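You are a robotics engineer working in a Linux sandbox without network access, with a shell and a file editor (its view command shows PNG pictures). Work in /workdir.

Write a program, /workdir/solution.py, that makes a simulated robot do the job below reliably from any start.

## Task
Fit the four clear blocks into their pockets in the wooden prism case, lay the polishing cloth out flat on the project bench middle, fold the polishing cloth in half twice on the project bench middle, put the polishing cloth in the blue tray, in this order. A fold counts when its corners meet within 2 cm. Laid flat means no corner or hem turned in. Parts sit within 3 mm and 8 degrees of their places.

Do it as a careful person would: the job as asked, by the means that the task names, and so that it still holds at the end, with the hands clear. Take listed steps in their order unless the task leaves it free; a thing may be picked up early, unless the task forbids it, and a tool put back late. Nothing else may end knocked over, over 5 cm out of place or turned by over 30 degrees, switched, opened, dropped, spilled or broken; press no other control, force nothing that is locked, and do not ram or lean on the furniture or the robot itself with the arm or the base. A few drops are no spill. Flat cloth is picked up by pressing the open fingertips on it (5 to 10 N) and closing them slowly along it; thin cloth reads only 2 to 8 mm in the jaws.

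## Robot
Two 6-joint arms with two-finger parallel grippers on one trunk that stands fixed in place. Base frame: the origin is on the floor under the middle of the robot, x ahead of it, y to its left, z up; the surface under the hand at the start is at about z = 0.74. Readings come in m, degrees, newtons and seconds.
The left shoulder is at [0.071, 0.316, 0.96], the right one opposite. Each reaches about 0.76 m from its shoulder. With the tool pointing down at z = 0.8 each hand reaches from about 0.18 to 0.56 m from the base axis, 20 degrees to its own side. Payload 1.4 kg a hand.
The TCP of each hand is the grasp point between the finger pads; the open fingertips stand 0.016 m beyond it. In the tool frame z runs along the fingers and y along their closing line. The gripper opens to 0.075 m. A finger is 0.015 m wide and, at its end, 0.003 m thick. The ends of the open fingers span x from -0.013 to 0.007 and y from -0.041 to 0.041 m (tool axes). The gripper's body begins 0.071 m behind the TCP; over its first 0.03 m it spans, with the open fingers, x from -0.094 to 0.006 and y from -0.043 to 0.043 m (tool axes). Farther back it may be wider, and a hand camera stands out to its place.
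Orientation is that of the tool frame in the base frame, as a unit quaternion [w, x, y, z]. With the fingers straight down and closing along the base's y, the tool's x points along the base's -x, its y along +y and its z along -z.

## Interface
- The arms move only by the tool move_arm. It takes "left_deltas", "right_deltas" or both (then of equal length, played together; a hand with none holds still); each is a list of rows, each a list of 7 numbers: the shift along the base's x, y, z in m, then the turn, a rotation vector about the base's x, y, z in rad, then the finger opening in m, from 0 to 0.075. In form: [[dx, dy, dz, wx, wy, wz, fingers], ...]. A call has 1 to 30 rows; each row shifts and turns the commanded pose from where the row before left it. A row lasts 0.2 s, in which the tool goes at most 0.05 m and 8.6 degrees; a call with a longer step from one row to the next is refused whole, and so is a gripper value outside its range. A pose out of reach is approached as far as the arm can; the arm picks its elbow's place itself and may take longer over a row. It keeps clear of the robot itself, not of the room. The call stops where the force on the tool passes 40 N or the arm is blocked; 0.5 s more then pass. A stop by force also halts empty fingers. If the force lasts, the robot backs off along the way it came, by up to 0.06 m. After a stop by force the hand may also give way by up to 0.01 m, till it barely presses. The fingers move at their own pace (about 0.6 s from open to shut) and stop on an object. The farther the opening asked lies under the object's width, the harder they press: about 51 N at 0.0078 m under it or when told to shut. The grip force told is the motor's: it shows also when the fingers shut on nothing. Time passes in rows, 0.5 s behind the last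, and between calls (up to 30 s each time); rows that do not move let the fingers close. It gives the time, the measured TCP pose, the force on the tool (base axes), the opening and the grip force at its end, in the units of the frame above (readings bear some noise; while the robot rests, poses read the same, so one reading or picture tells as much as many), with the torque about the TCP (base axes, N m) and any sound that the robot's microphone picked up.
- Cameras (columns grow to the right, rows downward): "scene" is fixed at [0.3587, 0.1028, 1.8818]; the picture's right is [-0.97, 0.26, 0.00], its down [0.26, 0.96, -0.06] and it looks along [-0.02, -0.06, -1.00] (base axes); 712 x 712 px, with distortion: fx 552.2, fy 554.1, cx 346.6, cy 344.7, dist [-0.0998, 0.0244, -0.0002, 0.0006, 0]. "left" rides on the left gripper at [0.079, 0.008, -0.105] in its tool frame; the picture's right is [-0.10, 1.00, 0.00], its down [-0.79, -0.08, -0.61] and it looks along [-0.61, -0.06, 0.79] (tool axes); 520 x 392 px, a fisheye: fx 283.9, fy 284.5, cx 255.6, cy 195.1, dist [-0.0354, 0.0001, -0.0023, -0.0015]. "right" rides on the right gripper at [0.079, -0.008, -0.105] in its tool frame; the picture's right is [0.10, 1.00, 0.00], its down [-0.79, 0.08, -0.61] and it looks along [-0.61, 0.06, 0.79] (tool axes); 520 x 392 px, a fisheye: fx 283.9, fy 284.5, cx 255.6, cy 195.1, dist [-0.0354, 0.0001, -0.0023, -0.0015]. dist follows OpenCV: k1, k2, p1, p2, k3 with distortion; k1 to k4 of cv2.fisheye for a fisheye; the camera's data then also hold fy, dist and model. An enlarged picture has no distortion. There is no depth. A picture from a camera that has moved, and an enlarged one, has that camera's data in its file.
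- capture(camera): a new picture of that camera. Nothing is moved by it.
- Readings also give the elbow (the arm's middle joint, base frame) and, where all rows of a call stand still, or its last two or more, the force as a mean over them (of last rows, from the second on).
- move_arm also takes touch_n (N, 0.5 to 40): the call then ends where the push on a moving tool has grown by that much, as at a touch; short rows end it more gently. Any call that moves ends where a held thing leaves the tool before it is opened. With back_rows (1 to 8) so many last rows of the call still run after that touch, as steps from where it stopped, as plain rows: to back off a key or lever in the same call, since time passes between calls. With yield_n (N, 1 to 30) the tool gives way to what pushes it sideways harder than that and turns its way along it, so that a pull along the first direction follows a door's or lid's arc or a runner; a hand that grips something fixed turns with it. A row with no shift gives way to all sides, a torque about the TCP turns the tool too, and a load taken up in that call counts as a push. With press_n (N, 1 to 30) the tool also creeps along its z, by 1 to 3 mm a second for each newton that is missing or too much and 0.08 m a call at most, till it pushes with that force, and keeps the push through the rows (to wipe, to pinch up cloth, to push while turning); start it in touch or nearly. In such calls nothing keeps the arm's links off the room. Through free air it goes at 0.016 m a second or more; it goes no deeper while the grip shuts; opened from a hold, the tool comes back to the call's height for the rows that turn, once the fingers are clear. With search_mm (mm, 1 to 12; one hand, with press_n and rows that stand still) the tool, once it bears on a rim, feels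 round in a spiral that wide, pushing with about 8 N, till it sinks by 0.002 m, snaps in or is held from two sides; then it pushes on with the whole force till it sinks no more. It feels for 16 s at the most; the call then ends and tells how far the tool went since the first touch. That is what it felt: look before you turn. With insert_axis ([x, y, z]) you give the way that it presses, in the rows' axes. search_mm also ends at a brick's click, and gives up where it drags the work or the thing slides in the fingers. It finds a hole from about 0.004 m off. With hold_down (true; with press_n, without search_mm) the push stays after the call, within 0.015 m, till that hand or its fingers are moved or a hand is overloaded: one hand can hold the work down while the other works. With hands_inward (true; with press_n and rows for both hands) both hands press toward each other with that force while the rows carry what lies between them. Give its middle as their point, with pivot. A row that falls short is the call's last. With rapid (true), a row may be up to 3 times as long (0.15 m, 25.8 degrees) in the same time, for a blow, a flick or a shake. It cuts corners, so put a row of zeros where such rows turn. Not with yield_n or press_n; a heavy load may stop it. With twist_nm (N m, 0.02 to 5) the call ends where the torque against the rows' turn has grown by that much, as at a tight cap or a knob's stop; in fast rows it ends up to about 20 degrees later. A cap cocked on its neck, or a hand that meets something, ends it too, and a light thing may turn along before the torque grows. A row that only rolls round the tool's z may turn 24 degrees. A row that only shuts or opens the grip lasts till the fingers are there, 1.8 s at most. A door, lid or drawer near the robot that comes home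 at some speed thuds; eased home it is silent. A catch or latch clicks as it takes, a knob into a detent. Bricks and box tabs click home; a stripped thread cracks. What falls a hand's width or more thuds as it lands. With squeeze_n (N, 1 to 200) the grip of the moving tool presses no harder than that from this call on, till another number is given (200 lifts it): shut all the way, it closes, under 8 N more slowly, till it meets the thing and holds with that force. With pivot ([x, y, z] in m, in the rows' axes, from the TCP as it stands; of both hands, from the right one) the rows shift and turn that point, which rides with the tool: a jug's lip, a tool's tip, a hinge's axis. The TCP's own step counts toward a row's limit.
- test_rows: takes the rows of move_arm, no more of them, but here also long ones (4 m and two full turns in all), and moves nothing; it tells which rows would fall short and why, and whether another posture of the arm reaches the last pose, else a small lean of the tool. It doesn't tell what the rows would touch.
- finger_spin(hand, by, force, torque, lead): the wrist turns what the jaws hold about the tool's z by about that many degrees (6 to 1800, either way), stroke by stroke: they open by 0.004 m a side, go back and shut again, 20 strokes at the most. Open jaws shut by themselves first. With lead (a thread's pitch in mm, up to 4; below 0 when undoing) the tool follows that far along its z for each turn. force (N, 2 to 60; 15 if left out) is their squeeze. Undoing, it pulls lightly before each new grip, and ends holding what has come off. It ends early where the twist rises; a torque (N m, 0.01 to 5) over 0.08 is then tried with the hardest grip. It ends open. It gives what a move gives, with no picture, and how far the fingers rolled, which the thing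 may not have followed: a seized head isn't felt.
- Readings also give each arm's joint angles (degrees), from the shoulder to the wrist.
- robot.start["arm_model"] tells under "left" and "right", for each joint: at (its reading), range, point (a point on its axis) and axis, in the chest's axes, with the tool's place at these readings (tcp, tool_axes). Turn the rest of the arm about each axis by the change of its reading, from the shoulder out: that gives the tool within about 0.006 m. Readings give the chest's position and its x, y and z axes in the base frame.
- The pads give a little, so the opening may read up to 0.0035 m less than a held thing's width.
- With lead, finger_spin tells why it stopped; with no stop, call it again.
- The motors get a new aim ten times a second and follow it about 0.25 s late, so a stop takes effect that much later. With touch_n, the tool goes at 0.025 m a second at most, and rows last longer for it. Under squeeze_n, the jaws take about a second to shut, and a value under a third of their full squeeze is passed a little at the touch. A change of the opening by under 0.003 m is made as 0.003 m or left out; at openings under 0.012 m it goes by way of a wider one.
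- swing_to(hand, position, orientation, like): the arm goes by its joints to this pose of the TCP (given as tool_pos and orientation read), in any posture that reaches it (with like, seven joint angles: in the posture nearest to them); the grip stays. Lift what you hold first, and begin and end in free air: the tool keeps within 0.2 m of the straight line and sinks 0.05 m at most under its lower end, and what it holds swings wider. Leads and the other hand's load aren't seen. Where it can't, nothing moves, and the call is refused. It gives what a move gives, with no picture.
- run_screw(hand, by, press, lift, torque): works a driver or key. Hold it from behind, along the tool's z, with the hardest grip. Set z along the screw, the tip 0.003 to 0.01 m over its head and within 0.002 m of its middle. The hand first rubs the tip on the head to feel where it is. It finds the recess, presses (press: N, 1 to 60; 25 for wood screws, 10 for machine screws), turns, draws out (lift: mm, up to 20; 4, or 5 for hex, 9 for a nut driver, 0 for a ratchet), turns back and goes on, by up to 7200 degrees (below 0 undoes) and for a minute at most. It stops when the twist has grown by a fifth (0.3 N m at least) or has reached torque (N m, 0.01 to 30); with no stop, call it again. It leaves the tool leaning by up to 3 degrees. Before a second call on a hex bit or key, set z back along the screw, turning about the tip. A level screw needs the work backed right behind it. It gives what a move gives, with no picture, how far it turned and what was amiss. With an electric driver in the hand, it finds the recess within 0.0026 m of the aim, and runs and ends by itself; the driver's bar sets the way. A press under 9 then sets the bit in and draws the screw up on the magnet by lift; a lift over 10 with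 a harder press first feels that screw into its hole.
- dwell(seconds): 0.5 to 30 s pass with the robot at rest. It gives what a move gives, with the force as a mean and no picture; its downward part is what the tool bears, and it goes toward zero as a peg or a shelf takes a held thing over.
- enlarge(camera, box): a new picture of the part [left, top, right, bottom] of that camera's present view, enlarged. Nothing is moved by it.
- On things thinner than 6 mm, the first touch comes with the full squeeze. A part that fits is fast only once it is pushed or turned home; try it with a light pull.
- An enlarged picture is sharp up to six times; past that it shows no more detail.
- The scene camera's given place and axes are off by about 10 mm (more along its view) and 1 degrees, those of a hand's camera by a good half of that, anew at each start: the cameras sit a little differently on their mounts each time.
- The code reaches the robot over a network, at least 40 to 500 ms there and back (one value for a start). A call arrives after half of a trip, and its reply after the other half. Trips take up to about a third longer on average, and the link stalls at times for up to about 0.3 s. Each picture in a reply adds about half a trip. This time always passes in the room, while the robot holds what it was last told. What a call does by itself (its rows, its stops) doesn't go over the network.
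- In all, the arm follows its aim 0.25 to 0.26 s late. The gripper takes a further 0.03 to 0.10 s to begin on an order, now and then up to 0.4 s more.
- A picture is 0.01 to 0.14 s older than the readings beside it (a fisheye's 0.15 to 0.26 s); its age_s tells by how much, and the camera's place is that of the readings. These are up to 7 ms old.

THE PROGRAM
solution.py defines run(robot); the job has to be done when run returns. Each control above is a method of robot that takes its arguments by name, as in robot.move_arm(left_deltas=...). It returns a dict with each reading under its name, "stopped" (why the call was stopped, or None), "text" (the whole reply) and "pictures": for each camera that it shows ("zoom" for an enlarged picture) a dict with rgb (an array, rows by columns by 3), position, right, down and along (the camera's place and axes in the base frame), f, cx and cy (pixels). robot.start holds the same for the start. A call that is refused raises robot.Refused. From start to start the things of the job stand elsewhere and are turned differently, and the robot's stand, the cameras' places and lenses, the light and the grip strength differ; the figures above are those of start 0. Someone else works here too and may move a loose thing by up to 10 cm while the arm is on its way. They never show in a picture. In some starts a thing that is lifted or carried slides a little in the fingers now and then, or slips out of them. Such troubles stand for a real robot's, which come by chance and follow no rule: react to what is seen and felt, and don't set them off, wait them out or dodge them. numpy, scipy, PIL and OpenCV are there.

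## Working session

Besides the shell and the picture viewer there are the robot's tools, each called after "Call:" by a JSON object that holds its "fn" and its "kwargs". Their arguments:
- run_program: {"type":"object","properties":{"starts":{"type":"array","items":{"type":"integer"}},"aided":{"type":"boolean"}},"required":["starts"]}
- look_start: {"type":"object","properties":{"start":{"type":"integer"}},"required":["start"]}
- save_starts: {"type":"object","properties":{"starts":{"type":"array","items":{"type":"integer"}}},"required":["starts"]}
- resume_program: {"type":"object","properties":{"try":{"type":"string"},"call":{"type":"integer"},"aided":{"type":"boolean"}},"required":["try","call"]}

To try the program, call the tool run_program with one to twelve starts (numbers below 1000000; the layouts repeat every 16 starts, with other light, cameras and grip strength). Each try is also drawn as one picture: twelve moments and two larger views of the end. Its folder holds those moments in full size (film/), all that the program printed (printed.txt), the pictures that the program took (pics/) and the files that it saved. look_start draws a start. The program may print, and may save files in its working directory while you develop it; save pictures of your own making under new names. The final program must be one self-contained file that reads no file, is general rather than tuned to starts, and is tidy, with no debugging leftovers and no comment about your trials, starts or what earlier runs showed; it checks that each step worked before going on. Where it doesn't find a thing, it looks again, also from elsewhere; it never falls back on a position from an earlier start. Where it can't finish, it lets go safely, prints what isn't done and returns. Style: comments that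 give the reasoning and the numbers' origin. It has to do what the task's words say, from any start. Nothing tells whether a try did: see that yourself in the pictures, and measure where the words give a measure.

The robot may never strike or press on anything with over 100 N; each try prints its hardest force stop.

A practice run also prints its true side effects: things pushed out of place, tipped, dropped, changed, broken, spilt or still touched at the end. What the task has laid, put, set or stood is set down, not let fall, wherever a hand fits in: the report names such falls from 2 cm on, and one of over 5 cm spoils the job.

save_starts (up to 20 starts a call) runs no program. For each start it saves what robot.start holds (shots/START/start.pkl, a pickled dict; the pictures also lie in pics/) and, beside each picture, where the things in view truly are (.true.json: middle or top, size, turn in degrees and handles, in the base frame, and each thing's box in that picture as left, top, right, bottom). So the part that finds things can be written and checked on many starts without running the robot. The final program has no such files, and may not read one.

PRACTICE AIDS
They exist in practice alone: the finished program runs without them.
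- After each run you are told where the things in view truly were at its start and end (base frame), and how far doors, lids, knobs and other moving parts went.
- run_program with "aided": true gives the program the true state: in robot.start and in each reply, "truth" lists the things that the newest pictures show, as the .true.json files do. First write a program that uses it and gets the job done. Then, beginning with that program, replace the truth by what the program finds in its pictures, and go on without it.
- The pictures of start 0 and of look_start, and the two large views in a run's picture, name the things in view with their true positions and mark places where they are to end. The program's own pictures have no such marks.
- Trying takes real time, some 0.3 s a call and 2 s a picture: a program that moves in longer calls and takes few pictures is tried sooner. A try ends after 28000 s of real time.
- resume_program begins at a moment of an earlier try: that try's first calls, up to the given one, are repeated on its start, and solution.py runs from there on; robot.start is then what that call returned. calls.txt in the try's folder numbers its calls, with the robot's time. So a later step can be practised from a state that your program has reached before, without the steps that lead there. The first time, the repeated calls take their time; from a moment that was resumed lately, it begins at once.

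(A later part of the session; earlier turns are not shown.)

```bash
cd /workdir; cat src/c_fit.py src/d_calib.py src/e_room.py
```

```text
# ---------------------------------------------------------------------------
# Rigid things: their shapes, and fitting these to the edges in pictures.
# Sizes were measured in enlarged pictures of the things.
# ---------------------------------------------------------------------------

def arc(radius, first, last, pieces):
    angles = np.linspace(first, last, pieces + 1) * DEG
    return radius * np.c_[np.cos(angles), np.sin(angles)]


def rectangle(length, width):
    return np.array([[1, 1], [-1, 1], [-1, -1], [1, -1]]) * vec(length, width) / 2


def sides_of(polygon):
    """Unit directions and outward normals of an anticlockwise polygon's sides."""
    ways = np.roll(polygon, -1, 0) - polygon
    ways = ways / np.linalg.norm(ways, axis=1, keepdims=True)
    return ways, np.c_[ways[:, 1], -ways[:, 0]]


def outside_by(polygon, points):
    """How far points lie beyond the sides of a convex polygon (below 0: inside)."""
    normals = sides_of(polygon)[1]
    return (np.asarray(points)[..., :2] @ normals.T - (polygon * normals).sum(1)).max(-1)


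def widened(polygon, by):
    normals = sides_of(polygon)[1]
    before = np.roll(normals, 1, 0)
    return polygon + by * (normals + before) / (1 + (normals * before).sum(1, keepdims=True))


def at_height(points, z):
    return np.c_[points, np.broadcast_to(z, len(points))]


def round_the_rim(polygon, spacing):
    """Points along a polygon's sides, with each one's side direction and outward normal (3D)."""
    lengths = np.linalg.norm(np.roll(polygon, -1, 0) - polygon, axis=1)
    counts = np.maximum(1, (lengths / spacing).astype(int))
    side = np.repeat(np.arange(len(polygon)), counts)
    share = np.concatenate([(np.arange(n) + 0.5) / n for n in counts])
    ways, normals = sides_of(polygon)
    return (polygon[side] + ways[side] * (share * lengths[side])[:, None],
            at_height(ways[side], 0), at_height(normals[side], 0))


def warmth(rgb):
    """Red against blue: high on wood and bench, low on foam and tray."""
    return (rgb[..., 0] - rgb[..., 2]) / (rgb.sum(-1) + 30)


def lack_of_tint(rgb):
    """Red against green: the clear blocks lower it on bench, wood and foam alike."""
    return 2 * (rgb[..., 0] - rgb[..., 1]) / (rgb.sum(-1) + 30)


def darkness(rgb):
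    return -0.15 * np.log(rgb.sum(-1) + 30)


class Prism:
    """An upright convex prism. Like every shape here, it tells by `edges` where a camera at `eye`
    sees its colour end: points, the edge's direction there, and the way in which its `cue` rises."""

    def __init__(self, outline, bottom, top, spacing=0.01, taper=0.0, cue=warmth):
        self.outline, self.bottom, self.top, self.cue = outline, bottom, top, cue
        self.corners = np.r_[at_height(outline, bottom), at_height(outline, top)]
        self.radius = np.linalg.norm(outline, axis=1).max()
        self.normals = sides_of(outline)[1]
        self.reaches = (outline * self.normals).sum(1)
        # The wire frame: points on all edges, the edge's direction, and the normals of its two faces.
        points, ways, normals = round_the_rim(outline, spacing)
        walls, up = normals - EZ * taper / (top - bottom), np.tile(EZ, (len(points), 1))
        parts = [(at_height(points, top), ways, walls, up),
                 (at_height(points, bottom) - taper * normals, ways, walls, -up)]
        sides = at_height(self.normals, 0)
        for z in np.arange(bottom + spacing / 2, top, spacing):
            parts.append((at_height(outline, z), np.tile(EZ, (len(outline), 1)), sides, np.roll(sides, 1, 0)))
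        self.wire = [np.concatenate(column) for column in zip(*parts)]

    def edges(self, eye):
        points, ways, first, second = self.wire
        on_outline = ((eye - points) * first).sum(1) * ((eye - points) * second).sum(1) < 0
        return points[on_outline], ways[on_outline], (first + second)[on_outline]

    def distance(self, points):
        """About how far points of the prism's own frame lie outside it."""
        z = points[..., 2]
        return np.maximum((points[..., :2] @ self.normals.T - self.reaches).max(-1), np.maximum(z - self.top, self.bottom - z))


BLOCK_HEIGHT, BOARD_HEIGHT = 0.026, 0.012
OUTLINES = {                  # about each block's centre of mass
    "triangle": arc(0.052 / math.sqrt(3), 90, 330, 2),
    "half-round": arc(0.028, 0, 180, 12) - vec(0, 0.012),
    "oblong": rectangle(0.056, 0.028),
    "round": arc(0.019, 0, 337.5, 15),
}


def block_shape(name, spacing=0.002):
    """A block as it shows in pictures: its pale edges make it look a little small."""
    outline = widened(OUTLINES[name], 0 if name == "oblong" else -0.00025)
    return Prism(outline, 0.0004 - BLOCK_HEIGHT / 2, BLOCK_HEIGHT / 2 - 0.0004, spacing, cue=lack_of_tint)


BLOCKS = {name: block_shape(name) for name in OUTLINES}
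SYMMETRY = {"triangle": 3, "half-round": 1, "oblong": 2, "round": 16}


class CaseShape:
    """The prism case: a wooden frame round dark foam, with four pale-floored pockets."""
    FLOOR, FOAM, FRAME = 0.008, 0.019, 0.021
    POCKETS = {"triangle": vec(-0.042, 0.030), "half-round": vec(0.042, 0.036),
               "oblong": vec(-0.042, -0.036), "round": vec(0.042, -0.034)}

    def __init__(self):
        self.box = Prism(rectangle(0.176, 0.146), 0, self.FRAME, 0.01)
        self.radius, self.cue = self.box.radius, warmth
        self.foam = rectangle(0.164, 0.134)
        self.holes = {name: widened(OUTLINES[name], 0.001) + middle for name, middle in self.POCKETS.items()}
        self.rims = {name: round_the_rim(hole, 0.003) for name, hole in self.holes.items()}
        self.frame_rim = round_the_rim(self.foam, 0.003)
        self.filled = set()

    def edges(self, eye):
        points, ways, normals = self.frame_rim
        parts = [(at_height(points, self.FRAME), ways, normals)]
        for name in self.holes.keys() - self.filled:
            # The floor shows between the near rim and the foot of the far wall.
            points, ways, normals = self.rims[name]
            wall_seen = ((eye[:2] - points) * normals[:, :2]).sum(1) < 0
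            z, other = np.where(wall_seen, self.FLOOR, self.FOAM), np.where(wall_seen, self.FOAM, self.FLOOR)
            sight = points + (eye[:2] - points) * ((other - z) / (eye[2] - z))[:, None]
            keep = outside_by(self.holes[name], sight - 0.002 * normals[:, :2]) < -0.001
            parts.append((at_height(points, z)[keep], ways[keep], -normals[keep]))
        return [np.concatenate(column) for column in zip(*parts)]

    def patches(self):
        """Polygons and their brightness, seen from above against a bench of brightness 1."""
        return [(self.box.outline, 0.6), (self.foam, 0.0)] + [(hole, 0.7) for hole in self.holes.values()]


TRAY_SIDE, TRAY_HEIGHT = 0.259, 0.025
TRAY = Prism(np.concatenate([arc(0.01, 90 * i, 90 * i + 90, 3) + corner
                             for i, corner in enumerate(rectangle(TRAY_SIDE - 0.02, TRAY_SIDE - 0.02))]),
             0, TRAY_HEIGHT, 0.004, taper=0.002)
BOARD = Prism(rectangle(0.18, 0.145), 0, BOARD_HEIGHT, 0.004, cue=lambda rgb: -warmth(rgb))


def edge_hits(view, shape, T, reach, shift):
    """Looks across each of the shape's edges, `reach` pixels either way, for the step in its cue.
    Gives the model points, the search directions, the pixels hit, and how many were looked for."""
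    points, ways, outward = shape.edges(apply(inverse(T), view.T[:3, 3]))
    pixels = view.project(apply(T, points))
    tangents = view.project(apply(T, points + 1e-3 * ways)) - pixels
    normals = np.c_[-tangents[:, 1], tangents[:, 0]] / (np.linalg.norm(tangents, axis=1, keepdims=True) + 1e-9)
    normals *= np.sign((normals * (view.project(apply(T, points + 1e-3 * outward)) - pixels)).sum(1))[:, None]
    pixels = pixels + shift
    shown = view.shows(pixels, 5) & ~view.hidden(pixels)
    points, pixels, normals = points[shown], pixels[shown], normals[shown]
    if not len(points):
        return points, normals, pixels, 0
    steps = np.arange(-reach - 3, reach + 3.01, 0.5)
    lines = pixels[:, None] + normals[:, None] * steps[:, None]
    beside = np.c_[-normals[:, 1], normals[:, 0]][:, None]
    colours = sum(sample(view.rgb, lines + k * beside).astype(float) for k in (-1.5, 0, 1.5)) / 3
    rise = 2 * ndimage.gaussian_filter1d(shape.cue(colours), 2, axis=1, order=1)
    peak = 6 + (rise * np.exp(-0.5 * (steps / reach) ** 2))[:, 6:-6].argmax(1)
    # Blur mixes light, not pixel values, so the exact place is taken in linear light.
    change = np.linalg.norm(ndimage.gaussian_filter1d(colours ** 2.2, 2, axis=1, order=1), axis=2)
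    exact = (change * (np.abs(np.arange(len(steps)) - peak[:, None]) <= 4)).argmax(1).clip(1, len(steps) - 2)
    row = np.arange(len(points))
    a, b, c = (change[row, exact + k] for k in (-1, 0, 1))
    good = (rise[row, peak] > 0.005) & (b >= a) & (b >= c)
    hits = pixels + normals * (steps[exact] + 0.25 * (a - c) / np.minimum(a - 2 * b + c, -1e-6))[:, None]
    return points[good], normals[good], hits[good], len(points)


LEVEL = vec(1, 1, 1e-5, 1e-5, 1e-5, 1)      # spreads for a thing that can only slide on the bench
FREE = np.ones(6)


def fit_shape(shape, T, views, reaches, spreads=FREE, axes=np.eye(3)):
    """Moves the shape from T onto the edges in the views, searching ever less far (`reaches`, in m).
    `spreads` tell how far it may stray from T, along and about `axes`.
    Returns the pose and the share of its edges that were found within 0.4 mm or a pixel."""
    start, count = T, len(views)
    scales = [view.f[0] / np.linalg.norm(view.T[:3, 3] - T[:3, 3]) for view in views]
    # Calibration leaves the views about 0.7 mm at odds, so each of several may shift by that much.
    slack = np.repeat(scales, 2) * (0.0007 if count > 1 else 1e-7)
    stiffness = linalg.block_diag(np.kron(np.eye(2), axes.T) / spreads[:, None], np.diag(1 / slack))
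    shifts = np.zeros((count, 2))
    for reach in reaches:
        found = [edge_hits(view, shape, T, max(2, round(reach * scale)), shift)
                 for view, scale, shift in zip(views, scales, shifts)]
        for _ in range(4):
            rows, misses, close = [stiffness], [stiffness @ np.r_[gap(start, T), shifts.ravel()]], 0
            for i, (view, scale, (points, normals, hits, _)) in enumerate(zip(views, scales, found)):
                world = apply(T, points)
                pixels = view.project(world)
                miss = ((pixels + shifts[i] - hits) * normals).sum(1)
                slope = np.stack([((view.project(world + 1e-5 * e) - pixels) * normals).sum(1) for e in np.eye(3)], 1) / 1e-5
                # Cauchy weights; neighbouring points err together, so each counts as good to 2 px.
                weight = 0.5 / np.sqrt(1 + (miss / max(0.5, reach * scale / 5)) ** 2)
                rows.append(np.c_[slope, np.cross(world - T[:3, 3], slope), np.kron(np.eye(count)[i], normals)] * weight[:, None])
                misses.append(miss * weight)
                close += (np.abs(miss) < max(1.0, 0.0004 * scale)).sum()
            step = np.linalg.lstsq(np.concatenate(rows), -np.concatenate(misses), rcond=None)[0]
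            T, shifts = nudged(T, step), shifts + step[6:].reshape(-1, 2)
    return T, close / max(30, sum(sought for *_, sought in found))


class Plan:
    """A view laid out as a map of the level plane at height z: x runs to the right, y down."""

    def __init__(self, view, low, high, step, z=BENCH_Z):
        self.low, self.step, self.z = vec(*low[:2]), step, z
        self.xy = np.stack(np.meshgrid(np.arange(low[0], high[0], step), np.arange(low[1], high[1], step)), -1)
        pixels = view.project(np.dstack([self.xy, np.full(self.xy.shape[:2], z)]))
        self.rgb = sample(view.rgb, pixels).astype(np.float32)
        self.seen = view.shows(pixels) & ~view.hidden(pixels)

    def place(self, cells):
        return self.low + np.asarray(cells, float) * self.step

    def covered(self, polygon):
        mask = np.zeros(self.seen.shape, np.uint8)
        cv2.fillPoly(mask, [np.round((polygon[:, :2] - self.low) / self.step * 16).astype(np.int32)], 1, shift=4)
        return mask > 0

    def match(self, image, patches, yaws, scales=(1.0,)):
        """Where a pattern of patches fits the image best: (score, middle, yaw, scale) for each yaw
        and scale, the best first."""
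        half = int((np.linalg.norm(patches[0][0], axis=1).max() * max(scales) + 0.005) / self.step)
        image = cv2.copyMakeBorder(np.where(self.seen, image, np.median(image[self.seen])).astype(np.float32),
                                   half, half, half, half, cv2.BORDER_REPLICATE)
        results = []
        for yaw in yaws:
            for scale in scales:
                pattern = np.ones((2 * half + 1, 2 * half + 1), np.float32)
                for polygon, value in patches:
                    cells = polygon @ turn(EZ * yaw)[:2, :2].T * scale / self.step + half
                    cv2.fillPoly(pattern, [np.round(cells * 16).astype(np.int32)], value, shift=4)
                _, score, _, cell = cv2.minMaxLoc(cv2.matchTemplate(image, pattern, cv2.TM_CCOEFF_NORMED))
                results.append((score, self.place(cell), yaw, scale))
        return sorted(results, key=lambda result: -result[0])


def yaw_of(T):
    return heading(T[:3, 0])


def search_for(view, shape, low, high, yaws, scales=(1.0,)):
    """Rough poses of the case or the tray within a part of the bench, the likeliest first."""
    plan = Plan(view, low, high, 0.003, BENCH_Z + 0.02)
    if plan.seen.mean() < 0.05:
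        return []
    if shape is TRAY:
        image, patches = np.clip(warmth(plan.rgb), -0.2, 0.02), [(TRAY.outline, 0.0)]
    elif shape is BOARD:    # warmer than the bench, but not as warm as the cloth
        image, patches = np.clip(np.abs(warmth(plan.rgb) - 0.21), 0.03, 0.12), [(BOARD.outline, 0.0)]
    else:
        image, patches = np.log(plan.rgb[..., 0] + 20), shape.patches()
    eye, poses = view.T[:3, 3], []
    for _, middle, yaw, scale in plan.match(image, patches, yaws, scales):
        x, y, z = eye + (vec(*middle, plan.z) - eye) / scale
        poses.append(level_pose(x, y, z - 0.02, yaw))
    return poses


def find_bench_corner(view):
    """(x of the bench's front edge, y of its left end, at the wall). The bench is square to the
    robot, redder than the green wall, and lighter and warmer than the floor."""
    plan = Plan(view, (0.0, -0.1), (0.7, 1.1), 0.003)
    x, y = plan.xy[0, :, 0], plan.xy[:, 0, 1]
    red, green, blue = np.log(plan.rgb + 8).transpose(2, 0, 1)
    middle = plan.seen & (plan.xy[..., 0] > 0.3) & (plan.xy[..., 1] < 0.6)

    def rise(cue, depth, strip, axis):
        """The cue's slope across a strip. Things on the bench are outvoted, or cut off at its own value."""
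        cue = np.clip(cue - np.median(cue[middle]), -depth, 0)
        profile = np.percentile(np.compress(strip, np.where(plan.seen, cue, -depth), axis), 70, axis)
        return ndimage.gaussian_filter1d(profile, 2, order=1)

    left = y[np.argmin(rise(red - green, 0.12, (x > 0.28) & (x < 0.6), 1) * (y > 0.55))]
    front = x[np.argmax(rise(3 * red - 2 * blue, 0.8, y < left - 0.02, 0) * (x > 0.1) * (x < 0.45))]
    return front, left


# ---------------------------------------------------------------------------
# Calibration. The joints' zeros and the cameras' mounts are off anew at each start; the hands
# look at the case and the tray from all round, and what explains all pictures is taken as true.
# ---------------------------------------------------------------------------

# The camera sees freely from the tool's z axis to the fingertips; this is the middle of that field.
FREE_SIGHT = vec(-math.sin(20 * DEG), 0, math.cos(20 * DEG))


def viewpoint(hand, target, distance, axes):
    """The tool pose with these axes whose camera has the target in its free field."""
    return pose(axes, target - axes @ (FREE_SIGHT * distance + hand.mount[:3, 3]))


def ball(middle, radius):
    return middle[:3] + radius * np.r_[np.eye(3), -np.eye(3)]


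def spread_out(hand, poses, count):
    """Those of the poses that differ most in the joints, in an order that is quick to go through."""
    joints = np.array([hand.joints(T) for T in poses]) * vec(1, 1, 1, 1, 1.5, 0.6)
    chosen = [np.linalg.norm(joints - np.median(joints, 0), axis=1).argmin()]
    while len(chosen) < min(count, len(poses)):
        chosen.append(np.linalg.norm(joints[:, None] - joints[chosen], axis=2).min(1).argmax())
    return [poses[i] for i in sorted(chosen, key=lambda i: joints[i, 5])]


def sight(view, shape, T, doubt):
    """Finds the case or the tray in a view, within `doubt` (m) of T. Gives its pose and the share
    of its edges that were found; the share is 0 where it isn't there."""
    reach = shape.radius + doubt
    yaws = yaw_of(T) + np.arange(-9, 9.1, 3) * DEG
    fits = [fit_shape(shape, rough, [view], (0.016, 0.012, 0.008, 0.005, 0.003, 0.0015), vec(0.03, 0.03, 0.02, 0.06, 0.06, 0.2))
            for rough in search_for(view, shape, T[:2, 3] - reach, T[:2, 3] + reach, yaws, (0.95, 1, 1.05))[:2]]
    return max(fits, key=lambda fit: fit[1], default=(T, 0.0))


def calibrate(rig, things, sightings):
    """`things` maps shapes to their poses on the bench. A sighting is (hand or None, view, shape,
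    the shape's pose in that camera). Sets the arms' offsets, the mounts, the scene camera and the
    things' poses; gives what is left of each sighting's error, in m."""
    shapes = list(things)
    # How far each unknown is expected to be off: an arm's joint zeros, its camera's mount and its
    # base; the scene camera; the things. Arms of this kind lean back by 1 degree at the base and
    # sag forward by as much at the shoulder.
    arm = np.r_[vec(0.6, 0.5, 0.7, 2, 2, 2) * DEG, [0.004] * 3, [0.5 * DEG] * 3, 0.007, 0.003, 0.002, 0.2 * DEG, 0.3 * DEG]
    spreads = np.r_[arm, arm, 0.01, 0.01, 0.02, [DEG] * 3, [0.1, 0.1, 0.2] * len(shapes)]

    def unpack(x):
        x = x * spreads
        arms = {hand: (nudged(pose(None, hand.shoulder), np.r_[part[12:16], part[16] - DEG, 0]) @ pose(None, -hand.shoulder),
                       part[:6] + vec(0, 1, 0.5, 0, 0, 0) * DEG, nudged(hand.drawn_mount, part[6:12]))
                for hand, part in zip(rig.hands, x[:34].reshape(2, 17))}
        places = {shape: level_pose(*(things[shape][:2, 3] + step[:2]), BENCH_Z, yaw_of(things[shape]) + step[2])
                  for shape, step in zip(shapes, x[40:].reshape(-1, 3))}
        return arms, nudged(rig.scene.given, x[34:40]), places

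    def misses(x):
        """For each sighting, how far the shape's corners lie across the camera's rays to them."""
        arms, scene, places = unpack(x)
        result = []
        for hand, view, shape, seen in sightings:
            camera = scene
            if hand:
                base, offsets, mount = arms[hand]
                camera = base @ forward(hand.side, view.links + offsets) @ mount
            corners = at_height(rectangle(shape.radius, shape.radius), 0.02)
            rays = apply(seen, corners)
            result.append(np.cross(apply(inverse(camera) @ places[shape], corners), rays)
                          / np.linalg.norm(rays, axis=1, keepdims=True))
        return np.array(result)

    x, trust = np.zeros(len(spreads)), np.ones(len(sightings))
    for _ in range(3):      # the gears' play leaves about 0.4 mm; sightings far beyond that lose their say
        x = least_squares(lambda x: np.r_[x, (misses(x) * trust[:, None, None]).ravel() / 0.0004], x, max_nfev=3).x
        errors = np.linalg.norm(misses(x), axis=2).mean(1)
        trust = 1 / (1 + (errors / max(0.001, 2 * np.median(errors))) ** 2)
    arms, rig.scene.T, places = unpack(x)
    for hand in rig.hands:
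        q = hand.joints(hand.aim)
        hand.base, hand.offsets, hand.mount = arms[hand]
        hand.aim = hand.pose_at(q)
    things.update(places)
    return errors


# ---------------------------------------------------------------------------
# Keeping clear of the room
# ---------------------------------------------------------------------------

class Room:
    """The bench, the wall at its left end, and what stands on the bench, as prisms by name."""

    def __init__(self, front, left):
        self.front, self.left = front, left
        self.things = {}

    def clearance(self, points, ignore=(), bench=True):
        """How far the nearest of the points stays from all that (3 cm counts as far)."""
        least = min(0.03, self.left - 0.01 - points[:, 1].max(), points[:, 2].min() - BENCH_Z if bench else 1)
        low, high = points.min(0) - 0.03, points.max(0) + 0.03
        for name, (prism, T) in self.things.items():
            if name not in ignore and np.all(np.abs(T[:2, 3] - (low + high)[:2] / 2) < (high - low)[:2] / 2 + prism.radius):
                least = min(least, prism.distance(apply(inverse(T), points)).min())
        return least

    def within(self, name, point):
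        """How far a point lies inside a thing's outline, seen from above (below 0: outside)."""
        if name not in self.things:
            return -1.0
        prism, T = self.things[name]
        return -outside_by(prism.outline, apply(inverse(T), point))

    def body_clearance(self, hand, T):
        """The same for the hand's body and camera, and for the wrist, which is 9 cm thick."""
        frames = link_frames(hand.joints(T))
        wrist = np.array([apply(frames[2], JOINT_POINTS[3]), apply(frames[3], JOINT_POINTS[4])]) * vec(1, hand.sign, 1)
        return self.clearance(np.r_[apply(T, HAND_BODY), wrist + 0.045 * EY, wrist - 0.045 * EZ])

    def in_free_air(self, T):
        """Whether the whole hand is a hand's width over the bench, and off the wall."""
        points = apply(T, np.concatenate([HAND_BODY] + fingers_at(OPEN)))
        return points[:, 2].min() > BENCH_Z + 0.095 and points[:, 1].max() < self.left - 0.04


def resting_pose(hand):
    """Close to the trunk and to the right, where the arm hides nothing on the bench."""
    return pose(tool_axes(-75 * DEG), (0.13, hand.shoulder[1] - 0.23, 0.98))


def free_way(room, hand, A, B):
    """A way through free air from A to B: direct if that is clear, else by way of a high pose
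    in front of the shoulder."""
    for stops in ([B], [pose(tool_axes(-20 * DEG), hand.shoulder + vec(0.28, -0.08, 0)), B]):
        way = []
        for T in stops:
            way += sweep(hand, way[-1] if way else A, T)
        lowest = min(apply(T, HAND_BODY)[:, 2].min() for T in (A, B))
        farthest = max(apply(T, HAND_BODY)[:, 1].max() for T in (A, B))
        points = np.concatenate([apply(T, HAND_BODY) for T in way])
        if (points[:, 2].min() > min(lowest - 0.01, BENCH_Z + 0.095)
                and points[:, 1].max() < max(farthest + 0.003, room.left - 0.04)):
            break
    return eased(A, way)


def viewpoints_round(room, hand, target, distances):
    """Tool poses in free air from which the hand's camera sees the target."""
    poses = []
    for facing in heading(target - hand.shoulder) + np.arange(-100, 101, 25) * DEG:
        for lean in vec(-35, -15, 5, 25) * DEG:
            for roll in vec(-15, 0, 15) * DEG:
                for distance in distances:
                    T = viewpoint(hand, target, distance, tool_axes(facing, lean) @ turn(EX * roll))
                    if room.in_free_air(T) and hand.reaches(T, margin=5 * DEG):
                        poses.append(T)
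    return poses
```

```bash
cd /workdir; cat src/h_setup.py src/i_blockjob.py
```

```text
# ---------------------------------------------------------------------------
# Getting to know the place
# ---------------------------------------------------------------------------

CASE = CaseShape()
THING_NAMES = {CASE: "case", TRAY: "tray", BOARD: "board"}


def blobs_in(mask, least, step):
    """The mask's separate parts of at least this area (m2), the largest first."""
    labels, count = ndimage.label(mask)
    areas = np.bincount(labels.ravel())[1:] * step ** 2
    return [labels == i + 1 for i in np.argsort(-areas) if areas[i] >= least]


def hull_of(points):
    """The anticlockwise convex outline of level points, without its finest corners."""
    hull = cv2.convexHull(np.asarray(points[:, :2], np.float32))
    return cv2.approxPolyDP(hull, 0.002, True)[:, 0].astype(float)


class Place:
    """The robot at its bench: travel through free air, and what the scene camera tells."""

    def __init__(self, rig):
        self.rig = rig
        front, left = find_bench_corner(rig.scene)
        self.room = Room(front, left - 0.04)        # before calibration the wall may be 4 cm nearer

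    def travel(self, hand, T, grip=None):
        """Takes a hand to T through free air; says whether it got there."""
        way = free_way(self.room, hand, hand.aim, T)
        return self.rig.play({hand: way}, None if grip is None else {hand: grip}) is None

    def park(self, *hands):
        ways = {hand: free_way(self.room, hand, hand.aim, resting_pose(hand)) for hand in hands or self.rig.hands
                if np.linalg.norm(gap(hand.aim, resting_pose(hand))[:3]) > 0.03}
        if ways and self.rig.play(ways):
            for hand in ways:
                self.travel(hand, resting_pose(hand))

    def bench_map(self, view, z=BENCH_Z + 0.02):
        """The bench within the arms' reach, as a map, with its log colours less the bare bench's."""
        room = self.room
        plan = Plan(view, (room.front - 0.04, room.left - 1.2), (room.front + 0.66, room.left), 0.002, z)
        logs = np.log(cv2.GaussianBlur(plan.rgb, (0, 0), 1) + 8)
        plan.logs = logs - np.median(logs[plan.seen & (plan.xy[..., 0] > room.front + 0.03)], 0)
        return plan

    def find(self, shape, view=None):
        """The case, tray or board by the scene camera: its pose and an enlarged view, or None."""
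        view, room = view or self.rig.look(), self.room
        yaws = np.arange(0, {CASE: 360, TRAY: 90, BOARD: 180}[shape], 6) * DEG
        roughs = search_for(view, shape, (room.front - 0.08, room.left - 1.25), (room.front + 0.66, room.left + 0.04), yaws)
        T = max((fit_shape(shape, rough, [view], (0.01, 0.006, 0.004), LEVEL) for rough in roughs[:3]), key=lambda fit: fit[1])[0]
        zoom = self.rig.look(None, ball(T[:3, 3], shape.radius + 0.025))
        T, share = sight(zoom, shape, T, 0.02)
        log('find', THING_NAMES[shape], T[:3, 3], yaw_of(T) / DEG, share)
        return (T, zoom) if share > 0.4 else None

    def enter(self, shape, T):
        """Notes where the case, tray or board stands."""
        T = level_pose(*T[:2, 3], BENCH_Z, yaw_of(T))
        self.room.things[THING_NAMES[shape]] = (CASE.box if shape is CASE else shape, T)
        return T

    def pose_of(self, shape):
        return self.room.things[THING_NAMES[shape]][1]

    def study(self, shape, visits):
        """Sightings of a thing for the calibration; `visits` lists (hand, how many views, from how far).
        They are taken again if the thing was moved meanwhile."""
        found = self.find(shape) or self.find(shape)
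        for _ in range(3):
            if not found:
                break
            T, view = found
            sightings = [(None, view, shape, inverse(view.T) @ T)]
            T = self.enter(shape, T)
            for hand, count, distances in visits:
                poses = viewpoints_round(self.room, hand, T[:3, 3], distances)
                for outlook in spread_out(hand, poses, count) if poses else []:
                    self.travel(hand, outlook)
                    view = self.rig.look(hand)
                    seen, share = sight(view, shape, T, 0.06)
                    if share > 0.6:
                        sightings.append((hand, view, shape, inverse(view.T) @ seen))
                self.park(hand)
            found = self.find(shape)
            if found and np.linalg.norm((found[0] - T)[:2, 3]) < 0.003:
                return sightings
        raise Trouble(f"the {THING_NAMES[shape]} can't be made out")

    def get_ready(self):
        rig, sightings = self.rig, []
        self.park()
        for shape, visits in ((TRAY, [(rig.right, 6, (0.3, 0.38)), (rig.left, 3, (0.32, 0.42))]),
                              (CASE, [(rig.left, 7, (0.24, 0.3))])):
            sightings += self.study(shape, visits)
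            things = {shape: self.pose_of(shape) for _, _, shape, _ in sightings}
            errors = calibrate(rig, things, sightings)
            log('calibrated', len(sightings), (errors * 1e3).round(1))
            for thing, T in things.items():
                self.enter(thing, T)
            self.room.front, self.room.left = find_bench_corner(rig.look())

    def survey(self):
        """With the arms out of the way, notes all that stands on the bench. Gives the bench's map."""
        self.park()
        view, things = self.rig.look(), self.room.things
        for shape, name in THING_NAMES.items():
            if name in things and fit_shape(shape, things[name][1], [view], (0.003,), LEVEL * 1e-4)[1] > 0.55:
                continue        # it is where it was
            found = self.find(shape, view)
            if found:
                self.enter(shape, found[0])
        plan = self.bench_map(view)
        red, green, blue = plan.logs.transpose(2, 0, 1)
        plan.taken = plan.covered(apply(self.pose_of(TRAY), at_height(widened(TRAY.outline, 0.006), 0)))
        case = plan.covered(apply(self.pose_of(CASE), at_height(widened(CASE.box.outline, 0.006), 0)))
        # The cloth is far redder than the bench, and the shirt beside the wall far bluer.
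        for name, mask, height in (("cloth", red - green > 0.33, 0.075), ("shirt", blue - red > 0.55, 0.09)):
            things.pop(name, None)
            for blob in blobs_in(ndimage.binary_opening(mask & ~plan.taken & ~case, iterations=2), 0.002, plan.step)[:1]:
                outline = hull_of(plan.xy[blob])
                things[name] = Prism(outline - outline.mean(0), 0, height), level_pose(*outline.mean(0), BENCH_Z, 0)
                plan.taken |= ndimage.binary_dilation(plan.covered(outline), iterations=5)
        return plan


# ---------------------------------------------------------------------------
# Fitting the blocks into the case
# ---------------------------------------------------------------------------

def at_rest(name, T, views):
    """A block that lies within 6 degrees of flat on a face lies flat, on the bench or on the board."""
    normals = np.r_[at_height(BLOCKS[name].normals, 0), [EZ, -EZ]] @ T[:3, :3].T
    lowest = normals[normals[:, 2].argmin()]
    if lowest[2] > -math.cos(6 * DEG):
        return T
    T = pose(turn(np.cross(lowest, -EZ)) @ T[:3, :3], T[:3, 3])
    foot = lowest_of(name, T)
    level = min(BENCH_Z + vec(0, BOARD_HEIGHT), key=lambda z: abs(z - foot - 0.001))
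    return fit_shape(BLOCKS[name], raised(T, level - foot), views, (0.002, 0.001, 0.0008), LEVEL)[0]


# The headings, in each block's frame, in which it has a corner or a round side to go first.
LEADS = {"triangle": vec(90, 210, 330) * DEG, "half-round": vec(90, 60, 120, 225, 315) * DEG,
         "oblong": vec(45, 135, 225, 315) * DEG, "round": np.arange(0, 360, 45) * DEG}
DEPTH = CASE.FOAM - CASE.FLOOR


class BlockJob:
    """The case and the blocks stand on the left, where only the left arm reaches."""

    def __init__(self, place):
        self.place, self.rig, self.room, self.hand = place, place.rig, place.room, place.rig.left
        self.random = np.random.default_rng(0)
        self.loose = {}
        self.case_home = place.pose_of(CASE)[:3, 3]

    # What lies where

    def pocket(self, name):
        """The pose of a block that is seated."""
        return self.place.pose_of(CASE) @ pose(None, (*CASE.POCKETS[name], CASE.FLOOR + BLOCK_HEIGHT / 2))

    def note(self, name, T):
        """Notes where a loose block lies; T is None if that isn't known."""
        CASE.filled.discard(name)
        self.loose.pop(name, None)
        self.room.things.pop(name, None)
        if T is not None:
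            self.loose[name], self.room.things[name] = T, (BLOCKS[name], T)

    def note_seated(self, *names):
        """Notes these blocks as seated, and all seated ones as lying where the case is now."""
        CASE.filled.update(names)
        for name in CASE.filled:
            self.loose.pop(name, None)
            self.room.things[name] = BLOCKS[name], self.pocket(name)

    def spots(self, plan):
        """Where loose blocks seem to lie: small patches that are greener than the bench, and not dark."""
        red, green, _ = plan.logs.transpose(2, 0, 1)
        x, y = plan.xy.transpose(2, 0, 1)
        mask = ((green - red > 0.055) & (green > -0.6) & plan.seen & ~plan.taken
                & (x > self.room.front + 0.002) & (x < self.room.front + 0.53) & (y < self.room.left - 0.015))
        for name in CASE.filled:
            mask &= ~plan.covered(apply(self.pocket(name), at_height(widened(OUTLINES[name], 0.005), 0)))
        spots = []
        for blob in blobs_in(ndimage.binary_opening(mask, iterations=3), 0.00035, plan.step):
            points = plan.xy[blob].astype(np.float32)
            count = int(len(points) * plan.step ** 2 / 0.0029) + 1       # blocks that touch show as one patch
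            if count <= 3:
                spots += list(cv2.kmeans(points, count, None, (cv2.TERM_CRITERIA_MAX_ITER, 20, 0), 3, cv2.KMEANS_PP_CENTERS)[2])
        spots = [(np.linalg.norm(spot - self.hand.shoulder[:2]), vec(*spot, plan.z)) for spot in spots]
        return [spot for reach, spot in sorted(spots, key=lambda item: item[0]) if reach < 0.72]

    def close_views(self, spot, radius, distance):
        """Enlarged views of a spot from two sides."""
        poses = (viewpoints_round(self.room, self.hand, spot, (distance,))
                 or viewpoints_round(self.room, self.hand, spot, (distance + 0.08, distance + 0.16)))
        views = []
        for T in spread_out(self.hand, poses, 2) if poses else []:
            self.place.travel(self.hand, T, OPEN)
            views.append(self.rig.look(self.hand, ball(spot, radius)))
        return views

    def take_stock(self):
        """Finds the loose blocks. Those that still lie where they were need no second look."""
        spots = self.spots(self.place.survey())
        self.note_seated()
        for name, T in list(self.loose.items()):
            others = [spot for spot in spots if np.linalg.norm((spot - T[:3, 3])[:2]) > 0.015]
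            if len(others) == len(spots):
                self.note(name, None)
            spots = others
        missing = [name for name in BLOCKS if name not in self.loose and name not in CASE.filled]
        spots = spots[:len(missing) + 1] if missing else []
        log('stock', missing, spots)
        from_above = [self.rig.look(None, ball(spot, 0.09)) for spot in spots]
        seen = []
        for spot, view in zip(spots, from_above):
            views = [view] + self.close_views(spot, 0.05, 0.24)
            levels = (CASE.FLOOR, CASE.FOAM) if self.room.within("case", spot) > 0 else (0, BOARD_HEIGHT)
            seen.append((views, identify(missing, spot, levels, views, self.random)))
            log(' spot', spot, {n: round(float(s), 2) for n, (s, _) in seen[-1][1].items()})
        shares = np.array([[found[name][0] for name in missing] for _, found in seen]).reshape(len(seen), len(missing))
        for i, j in zip(*linear_sum_assignment(shares, maximize=True)):
            name, (views, found) = missing[j], seen[i]
            T = found[name][1]
            if shares[i, j] > 0.42:
                self.note(name, T if self.room.within("case", T[:3, 3]) > 0 else at_rest(name, T, views))

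    def inspect(self, names):
        """Looks from two sides whether these blocks are seated: their tops must be where they belong
        against the case in the same pictures. Gives the names of those that aren't."""
        views = self.close_views(self.place.pose_of(CASE)[:3, 3] + 0.02 * EZ, 0.125, 0.26)
        self.note_seated(*names)
        for i, view in enumerate(views):
            T, share = sight(view, CASE, self.place.pose_of(CASE), 0.11)
            log('  inspect case', round(share, 2), gap(self.place.pose_of(CASE), T) * S6)
            if i == 0 and share > 0.5:
                self.place.enter(CASE, T)
            view.T = self.place.pose_of(CASE) @ inverse(T) @ view.T
        amiss = []
        for name in names:
            seated = self.pocket(name)
            T, share = fit_shape(BLOCK_TOPS[name], seated, views, (0.004, 0.002, 0.0012, 0.0008), vec(0.001, 0.001, 0.003, 0.05, 0.05, 0.05))
            log('  inspect', name, round(share, 2), gap(seated, T) * S6)
            if share < 0.55 or abs(T[2, 3] - seated[2, 3]) > 0.003 or T[2, 2] < math.cos(7 * DEG):
                amiss.append(name)
                self.note(name, None)
        self.note_seated()
        return amiss

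    def refit(self, name, T, view, spreads, strays, axes=np.eye(3)):
        """A block's pose near T in one view, and the share of its edges that were found. The fit keeps
        to `spreads`; where that fails, the block is first sought in the directions `strays`."""
        fit = fit_shape(BLOCKS[name], T, [view], (0.004, 0.003, 0.002, 0.0012, 0.0008), spreads, axes)
        if fit[1] > 0.65:
            return fit
        stages = stages_for([view], T[:3, 3])
        rough = best_pose(name, T[None, :3, :3], T[None, :3, 3], [view], stages, self.random, strays, axes)[0]
        return max(fit, fit_shape(BLOCKS[name], rough, [view], (0.002, 0.0012, 0.0008), spreads, axes), key=lambda fit: fit[1])

    # Taking and carrying

    def highest_over(self, T):
        """The pose up to 6 cm above T from which the hand can travel, as far as it is in reach."""
        poses = [raised(T, dz) for dz in np.arange(0, 0.061, 0.01)]
        return ([T] + list(itertools.takewhile(self.hand.reaches, poses)))[-1]

    def let_go(self, opening):
        rig, hand = self.rig, self.hand
        rig.set_grip(hand, opening, rows=2)
        clear = shifted(hand.aim, way_out(hand.aim) * 0.04)
        rig.move(hand, clear, self.highest_over(clear), speed=0.1)

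    def holds(self, grasp):
        """The pads give, so the opening may read 3.5 mm short of the block."""
        return -0.005 < self.hand.opening - grasp.width < 0.002

    def pick(self, name, move):
        """Takes a block; gives its pose in the tool's frame, or None."""
        rig, hand, block = self.rig, self.hand, self.loose[name]
        self.note(name, None)
        grasp = block @ move.grasp.tool
        hover = shifted(grasp, way_out(grasp) * 0.04)
        self.place.travel(hand, self.highest_over(hover), move.opening)
        rig.move(hand, hover)
        view = rig.look(hand, ball(block[:3, 3], 0.045))
        seen, share = self.refit(name, block, view, vec(0.003, 0.003, 2e-4, 0.01, 0.01, 0.1), vec(1, 1, 0, 0, 0, 1))
        log(rig.robot.n, 'hover', name, round(share, 2), gap(block, seen) * S6)
        if share < 0.4 or np.linalg.norm(gap(block, seen)[:3]) > 0.008:
            return None         # someone has moved it
        grasp = seen @ move.grasp.tool
        rig.home_in(hand, shifted(grasp, way_out(grasp) * 0.018), grasp)
        log(rig.robot.n, 'down', gap(grasp, hand.at) * S6)
        if np.linalg.norm(gap(grasp, hand.at)[:3]) > 0.006:
            return None
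        # The jaws centre the block and turn it square to them; the rest of the error stays.
        miss, y = gap(move.grasp.tool, inverse(seen) @ hand.at), move.grasp.tool[:3, 1]
        held = inverse(nudged(move.grasp.tool, np.r_[miss[:3] - y * (miss[:3] @ y), y * (miss[3:] @ y)]))
        rig.set_grip(hand, move.grasp.width - 0.009, rows=3)
        log(rig.robot.n, 'gripped', hand.opening, move.grasp.width)
        return held if self.holds(move.grasp) else None

    def carry(self, name, held, goal):
        """Takes a held block up, across and down to its pose `goal`, as low as the things on the way allow."""
        hand, start = self.hand, self.hand.aim
        end = goal @ inverse(held)
        points = np.r_[apply(held, BLOCKS[name].corners), finger_points(hand.opening)]

        def lifted(T, height):
            return raised(T, max(0, height - apply(T, points)[:, 2].min()))

        for height in BENCH_Z + CARRY_HEIGHT + vec(0, 0.012, 0.025, 0.045):
            across = [lifted(T, height) for T in sweep(hand, lifted(start, height), lifted(end, height), 0.13)]
            if all(self.room.clearance(apply(T, points)) > 0.006 and self.room.body_clearance(hand, T) > 0.005 for T in across):
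                break
        way = line(start, lifted(start, height), 0.08) + across
        if way[-1][2, 3] > end[2, 3] + 0.001:
            way += line(way[-1], end, 0.08)
        return self.rig.play({hand: eased(start, way)}) is None

    def lay_down(self, name, held, goal):
        """Sets a held block down a little above its goal, so that it isn't pressed into the bench."""
        return self.carry(name, held, raised(goal, 0.002))

    def set_aside(self, name, held):
        """Lays a held block down on a free spot, the way up that it has in the hand."""
        block = self.hand.aim @ held
        for _, spot in Planner(self.room, self.hand, name).free_spots(block[:3, 3]):
            swing = heading(spot - self.hand.shoulder) - heading(block[:3, 3] - self.hand.shoulder)
            goal = pose(turn(EZ * swing) @ block[:3, :3], spot)
            goal = raised(goal, spot[2] - lowest_of(name, goal))
            if self.hand.reaches(goal @ inverse(held)):
                self.lay_down(name, held, goal)
                return

    # Seating

    def look_at_case(self, name, held):
        """From over the pocket: notes where the case is now, and gives the block's pose in the hand."""
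        rig, hand, case = self.rig, self.hand, self.place.pose_of(CASE)
        view = rig.look(hand, ball((hand.at @ held)[:3, 3], 0.05))
        # One view tells depth poorly, so the block is taken to have slid down rather than away.
        seen, share = self.refit(name, hand.at @ held, view, vec(3e-4, 3e-4, 6e-4, 0.04, 0.04, 0.04), vec(0.6, 0.6, 1, 1, 1, 1))
        log(rig.robot.n, 'in hand', round(share, 2), gap(hand.at @ held, seen) * S6)
        rig.robot.note('fit', name=name, T=seen, what='held')
        if share > 0.45:
            held = inverse(hand.at) @ seen
        view = rig.look(hand)
        outline = np.round(view.project(apply(hand.at @ held, BLOCKS[name].corners * 1.1))).astype(np.int32)
        cv2.fillConvexPoly(view.blind, cv2.convexHull(outline), 1)
        T, share = fit_shape(CASE, case, [view], (0.008, 0.005, 0.003, 0.002, 0.0012), vec(0.02, 0.02, 0.002, 0.005, 0.005, 0.2))
        log(rig.robot.n, 'case', round(share, 2), gap(case, T) * S6)
        if share < 0.5:
            return held, False
        self.place.enter(CASE, T)
        self.note_seated()
        return held, True

    def slide_in(self, name, held, goal, lead):
        """The pockets leave 1 mm of play and the arm is good to 2. So the block comes down tilted and
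        4 mm short, with its corner toward `lead` dipping into the pocket, and slides on until the walls
        have guided it home; the light case gives way a little. Says whether the block sank."""
        rig, hand = self.rig, self.hand

        def tool(forward_by, height, tilt=5 * DEG):
            T = pose(turn(np.cross(EZ, lead) * tilt) @ goal[:3, :3], goal[:3, 3])
            T = raised(T, BENCH_Z + CASE.FOAM + height - lowest_of(name, T))
            return shifted(T, lead * (forward_by + math.sin(tilt) * BLOCK_HEIGHT / 2)) @ inverse(held)

        miss = rig.home_in(hand, tool(-0.004, 0.012), tool(-0.004, 0.002))
        log(rig.robot.n, 'low', gap(tool(-0.004, 0.002), hand.at) * S6)
        steps = [tool(-0.004, -0.007), tool(0.007, -0.01), tool(0.003, -DEPTH - 0.004, 0)]
        rig.move(hand, *(shifted(T, -miss) for T in steps), speed=0.02)
        home = goal @ inverse(held)
        log(rig.robot.n, 'in', gap(home, hand.at) * S6, hand.force, lead)
        if hand.at[2, 3] - home[2, 3] > 0.002:      # it may only be canted: rock it under a light push
            rock = [nudged(raised(hand.aim, -0.006), np.r_[0.004 * along(a), 0.035 * along(a + math.pi / 2) + 0.04 * math.sin(a) * EZ])
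                    for a in np.arange(0, 720, 60) * DEG]
            rig.play({hand: rock + [hand.aim] * 2})
            log(rig.robot.n, 'rocked', gap(home, hand.at) * S6, hand.force)
        return hand.at[2, 3] - home[2, 3] < 0.003

    def seat(self, name, move, held):
        """Puts a held block into its pocket; says whether it sank."""
        rig, hand = self.rig, self.hand
        way_round, tried = inverse(self.pocket(name)) @ move.goal, []
        for _ in range(4):
            over = raised(self.pocket(name) @ way_round, CARRY_HEIGHT - CASE.FLOOR)
            if not self.carry(name, held, over) or not self.holds(move.grasp):
                return False
            held, found = self.look_at_case(name, held)
            goal = self.pocket(name) @ way_round
            drift = self.place.pose_of(CASE)[:3, 3] - self.case_home
            leads = []
            for angle in LEADS[name]:
                lead = goal[:3, :3] @ along(angle)
                tilted = pose(turn(np.cross(EZ, lead) * 5 * DEG) @ goal[:3, :3], goal[:3, 3] + 0.012 * EZ) @ inverse(held)
                slack = spare(hand.joints(tilted))
                if found and slack > 0 and hand.reaches(goal @ inverse(held), margin=0):
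                    leads.append((max(0, 1 - slack / (8 * DEG)) + max(0, 1 - self.room.body_clearance(hand, tilted) / 0.01)
                                  + 30 * lead @ drift + tried.count(angle) + 0.4 * (name == "half-round") * (angle != 90 * DEG), angle))
            if not leads:
                break
            tried.append(min(leads)[1])
            if self.slide_in(name, held, goal, goal[:3, :3] @ along(tried[-1])):
                return self.holds(move.grasp)
        if self.holds(move.grasp):
            self.set_aside(name, held)
        return False

    def draw_case_nearer(self):
        """Where a pocket is at the edge of the arm's reach, draws the case 3 cm toward the shoulder:
        with the shut fingers in an empty pocket, or by a block that is seated."""
        rig, hand, case = self.rig, self.hand, self.place.pose_of(CASE)
        pull = -0.03 * along(heading(case[:3, 3] - hand.shoulder))
        handles = []
        for name in BLOCKS:
            pocket = self.pocket(name)
            # Pulled off its middle, the case also turns.
            turning = 40 * abs(cross2(unit(pull), pocket[:3, 3] - case[:3, 3])) - 20 * unit(pull) @ (pocket[:3, 3] - case[:3, 3])
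            if name in CASE.filled:
                planner = Planner(self.room, hand, name)
                handles += [(cost + turning, pocket @ grasp.tool, opening, grasp.width - 0.009, 0.002)
                            for cost, grasp, opening in planner.picks(pocket, [g for g in grasps_for(name) if g.seats])[:1]]
            else:
                for lean in vec(10, 20, 30) * DEG:
                    R = tool_axes(heading(-pull), lean)
                    T = pose(R, pocket[:3, 3] - 0.009 * EZ - R @ vec(0.0025, 0, TIP))
                    handles.append((pose_cost(self.room, hand, T, 0, ("case",)) + turning, T, 0, 0, 0.012))
        cost, T, opening, grip, slack = min(handles, key=lambda handle: handle[0])
        log('draw case', cost, T[:3, 3])
        if cost < math.inf:
            self.place.travel(hand, self.highest_over(raised(T, 0.04)), opening)
            rig.home_in(hand, raised(T, 0.02), T)
            rig.set_grip(hand, grip, rows=2)
            rig.move(hand, shifted(hand.aim, pull + unit(pull) * slack), speed=0.03)
            rig.move(hand, shifted(hand.aim, -unit(pull) * 0.004))
            self.let_go(opening)
        self.place.survey()
        self.note_seated()

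    def hardest_pocket(self):
        """The cost of seating a block in the least handy of the empty pockets."""
        return max(min([cost for cost, _ in Planner(self.room, self.hand, name).seating_grasps(self.pocket(name))], default=math.inf)
                   for name in BLOCKS if name not in CASE.filled)

    def work(self):
        """Goes on until all four blocks are seen to be seated."""
        drawn = 0
        for _ in range(16):
            if len(CASE.filled) == len(BLOCKS) and not self.inspect(list(BLOCKS)):
                return
            if len(self.loose) + len(CASE.filled) < len(BLOCKS):
                self.take_stock()
            sunk = [name for name, T in self.loose.items() if np.linalg.norm(gap(self.pocket(name), T)[:3]) < 0.004]
            if sunk:
                lying = {name: self.loose[name] for name in sunk}
                for name in self.inspect(sunk):
                    self.note(name, lying[name])
                if len(CASE.filled) == len(BLOCKS):
                    continue
            hardest = self.hardest_pocket()
            log('hardest', hardest)
            if hardest > (1e9 if drawn else 4.2) and drawn < 3:
                drawn += 1
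                self.draw_case_nearer()
                continue
            options = [(moves[0], name) for name, T in self.loose.items()
                       for moves in [Planner(self.room, self.hand, name).moves(T, self.pocket(name))] if moves]
            log('options', [(name, round(float(m.cost), 1), m.seats) for m, name in options])
            if not options:
                self.loose.clear()      # look at them anew
                continue
            # A block that lies on the case is in the others' way.
            move, name = min(options, key=lambda option: option[0].cost - 9 * (self.room.within("case", self.loose[option[1]][:3, 3]) > 0))
            held = self.pick(name, move)
            if held is not None and not move.seats:
                self.lay_down(name, held, move.goal)
            elif held is not None and self.seat(name, move, held):
                self.note_seated(name)
            self.let_go(move.opening if held is None else move.grasp.width + 0.007)
        raise Trouble("these blocks aren't in their pockets: " + ", ".join(BLOCKS.keys() - CASE.filled))
```

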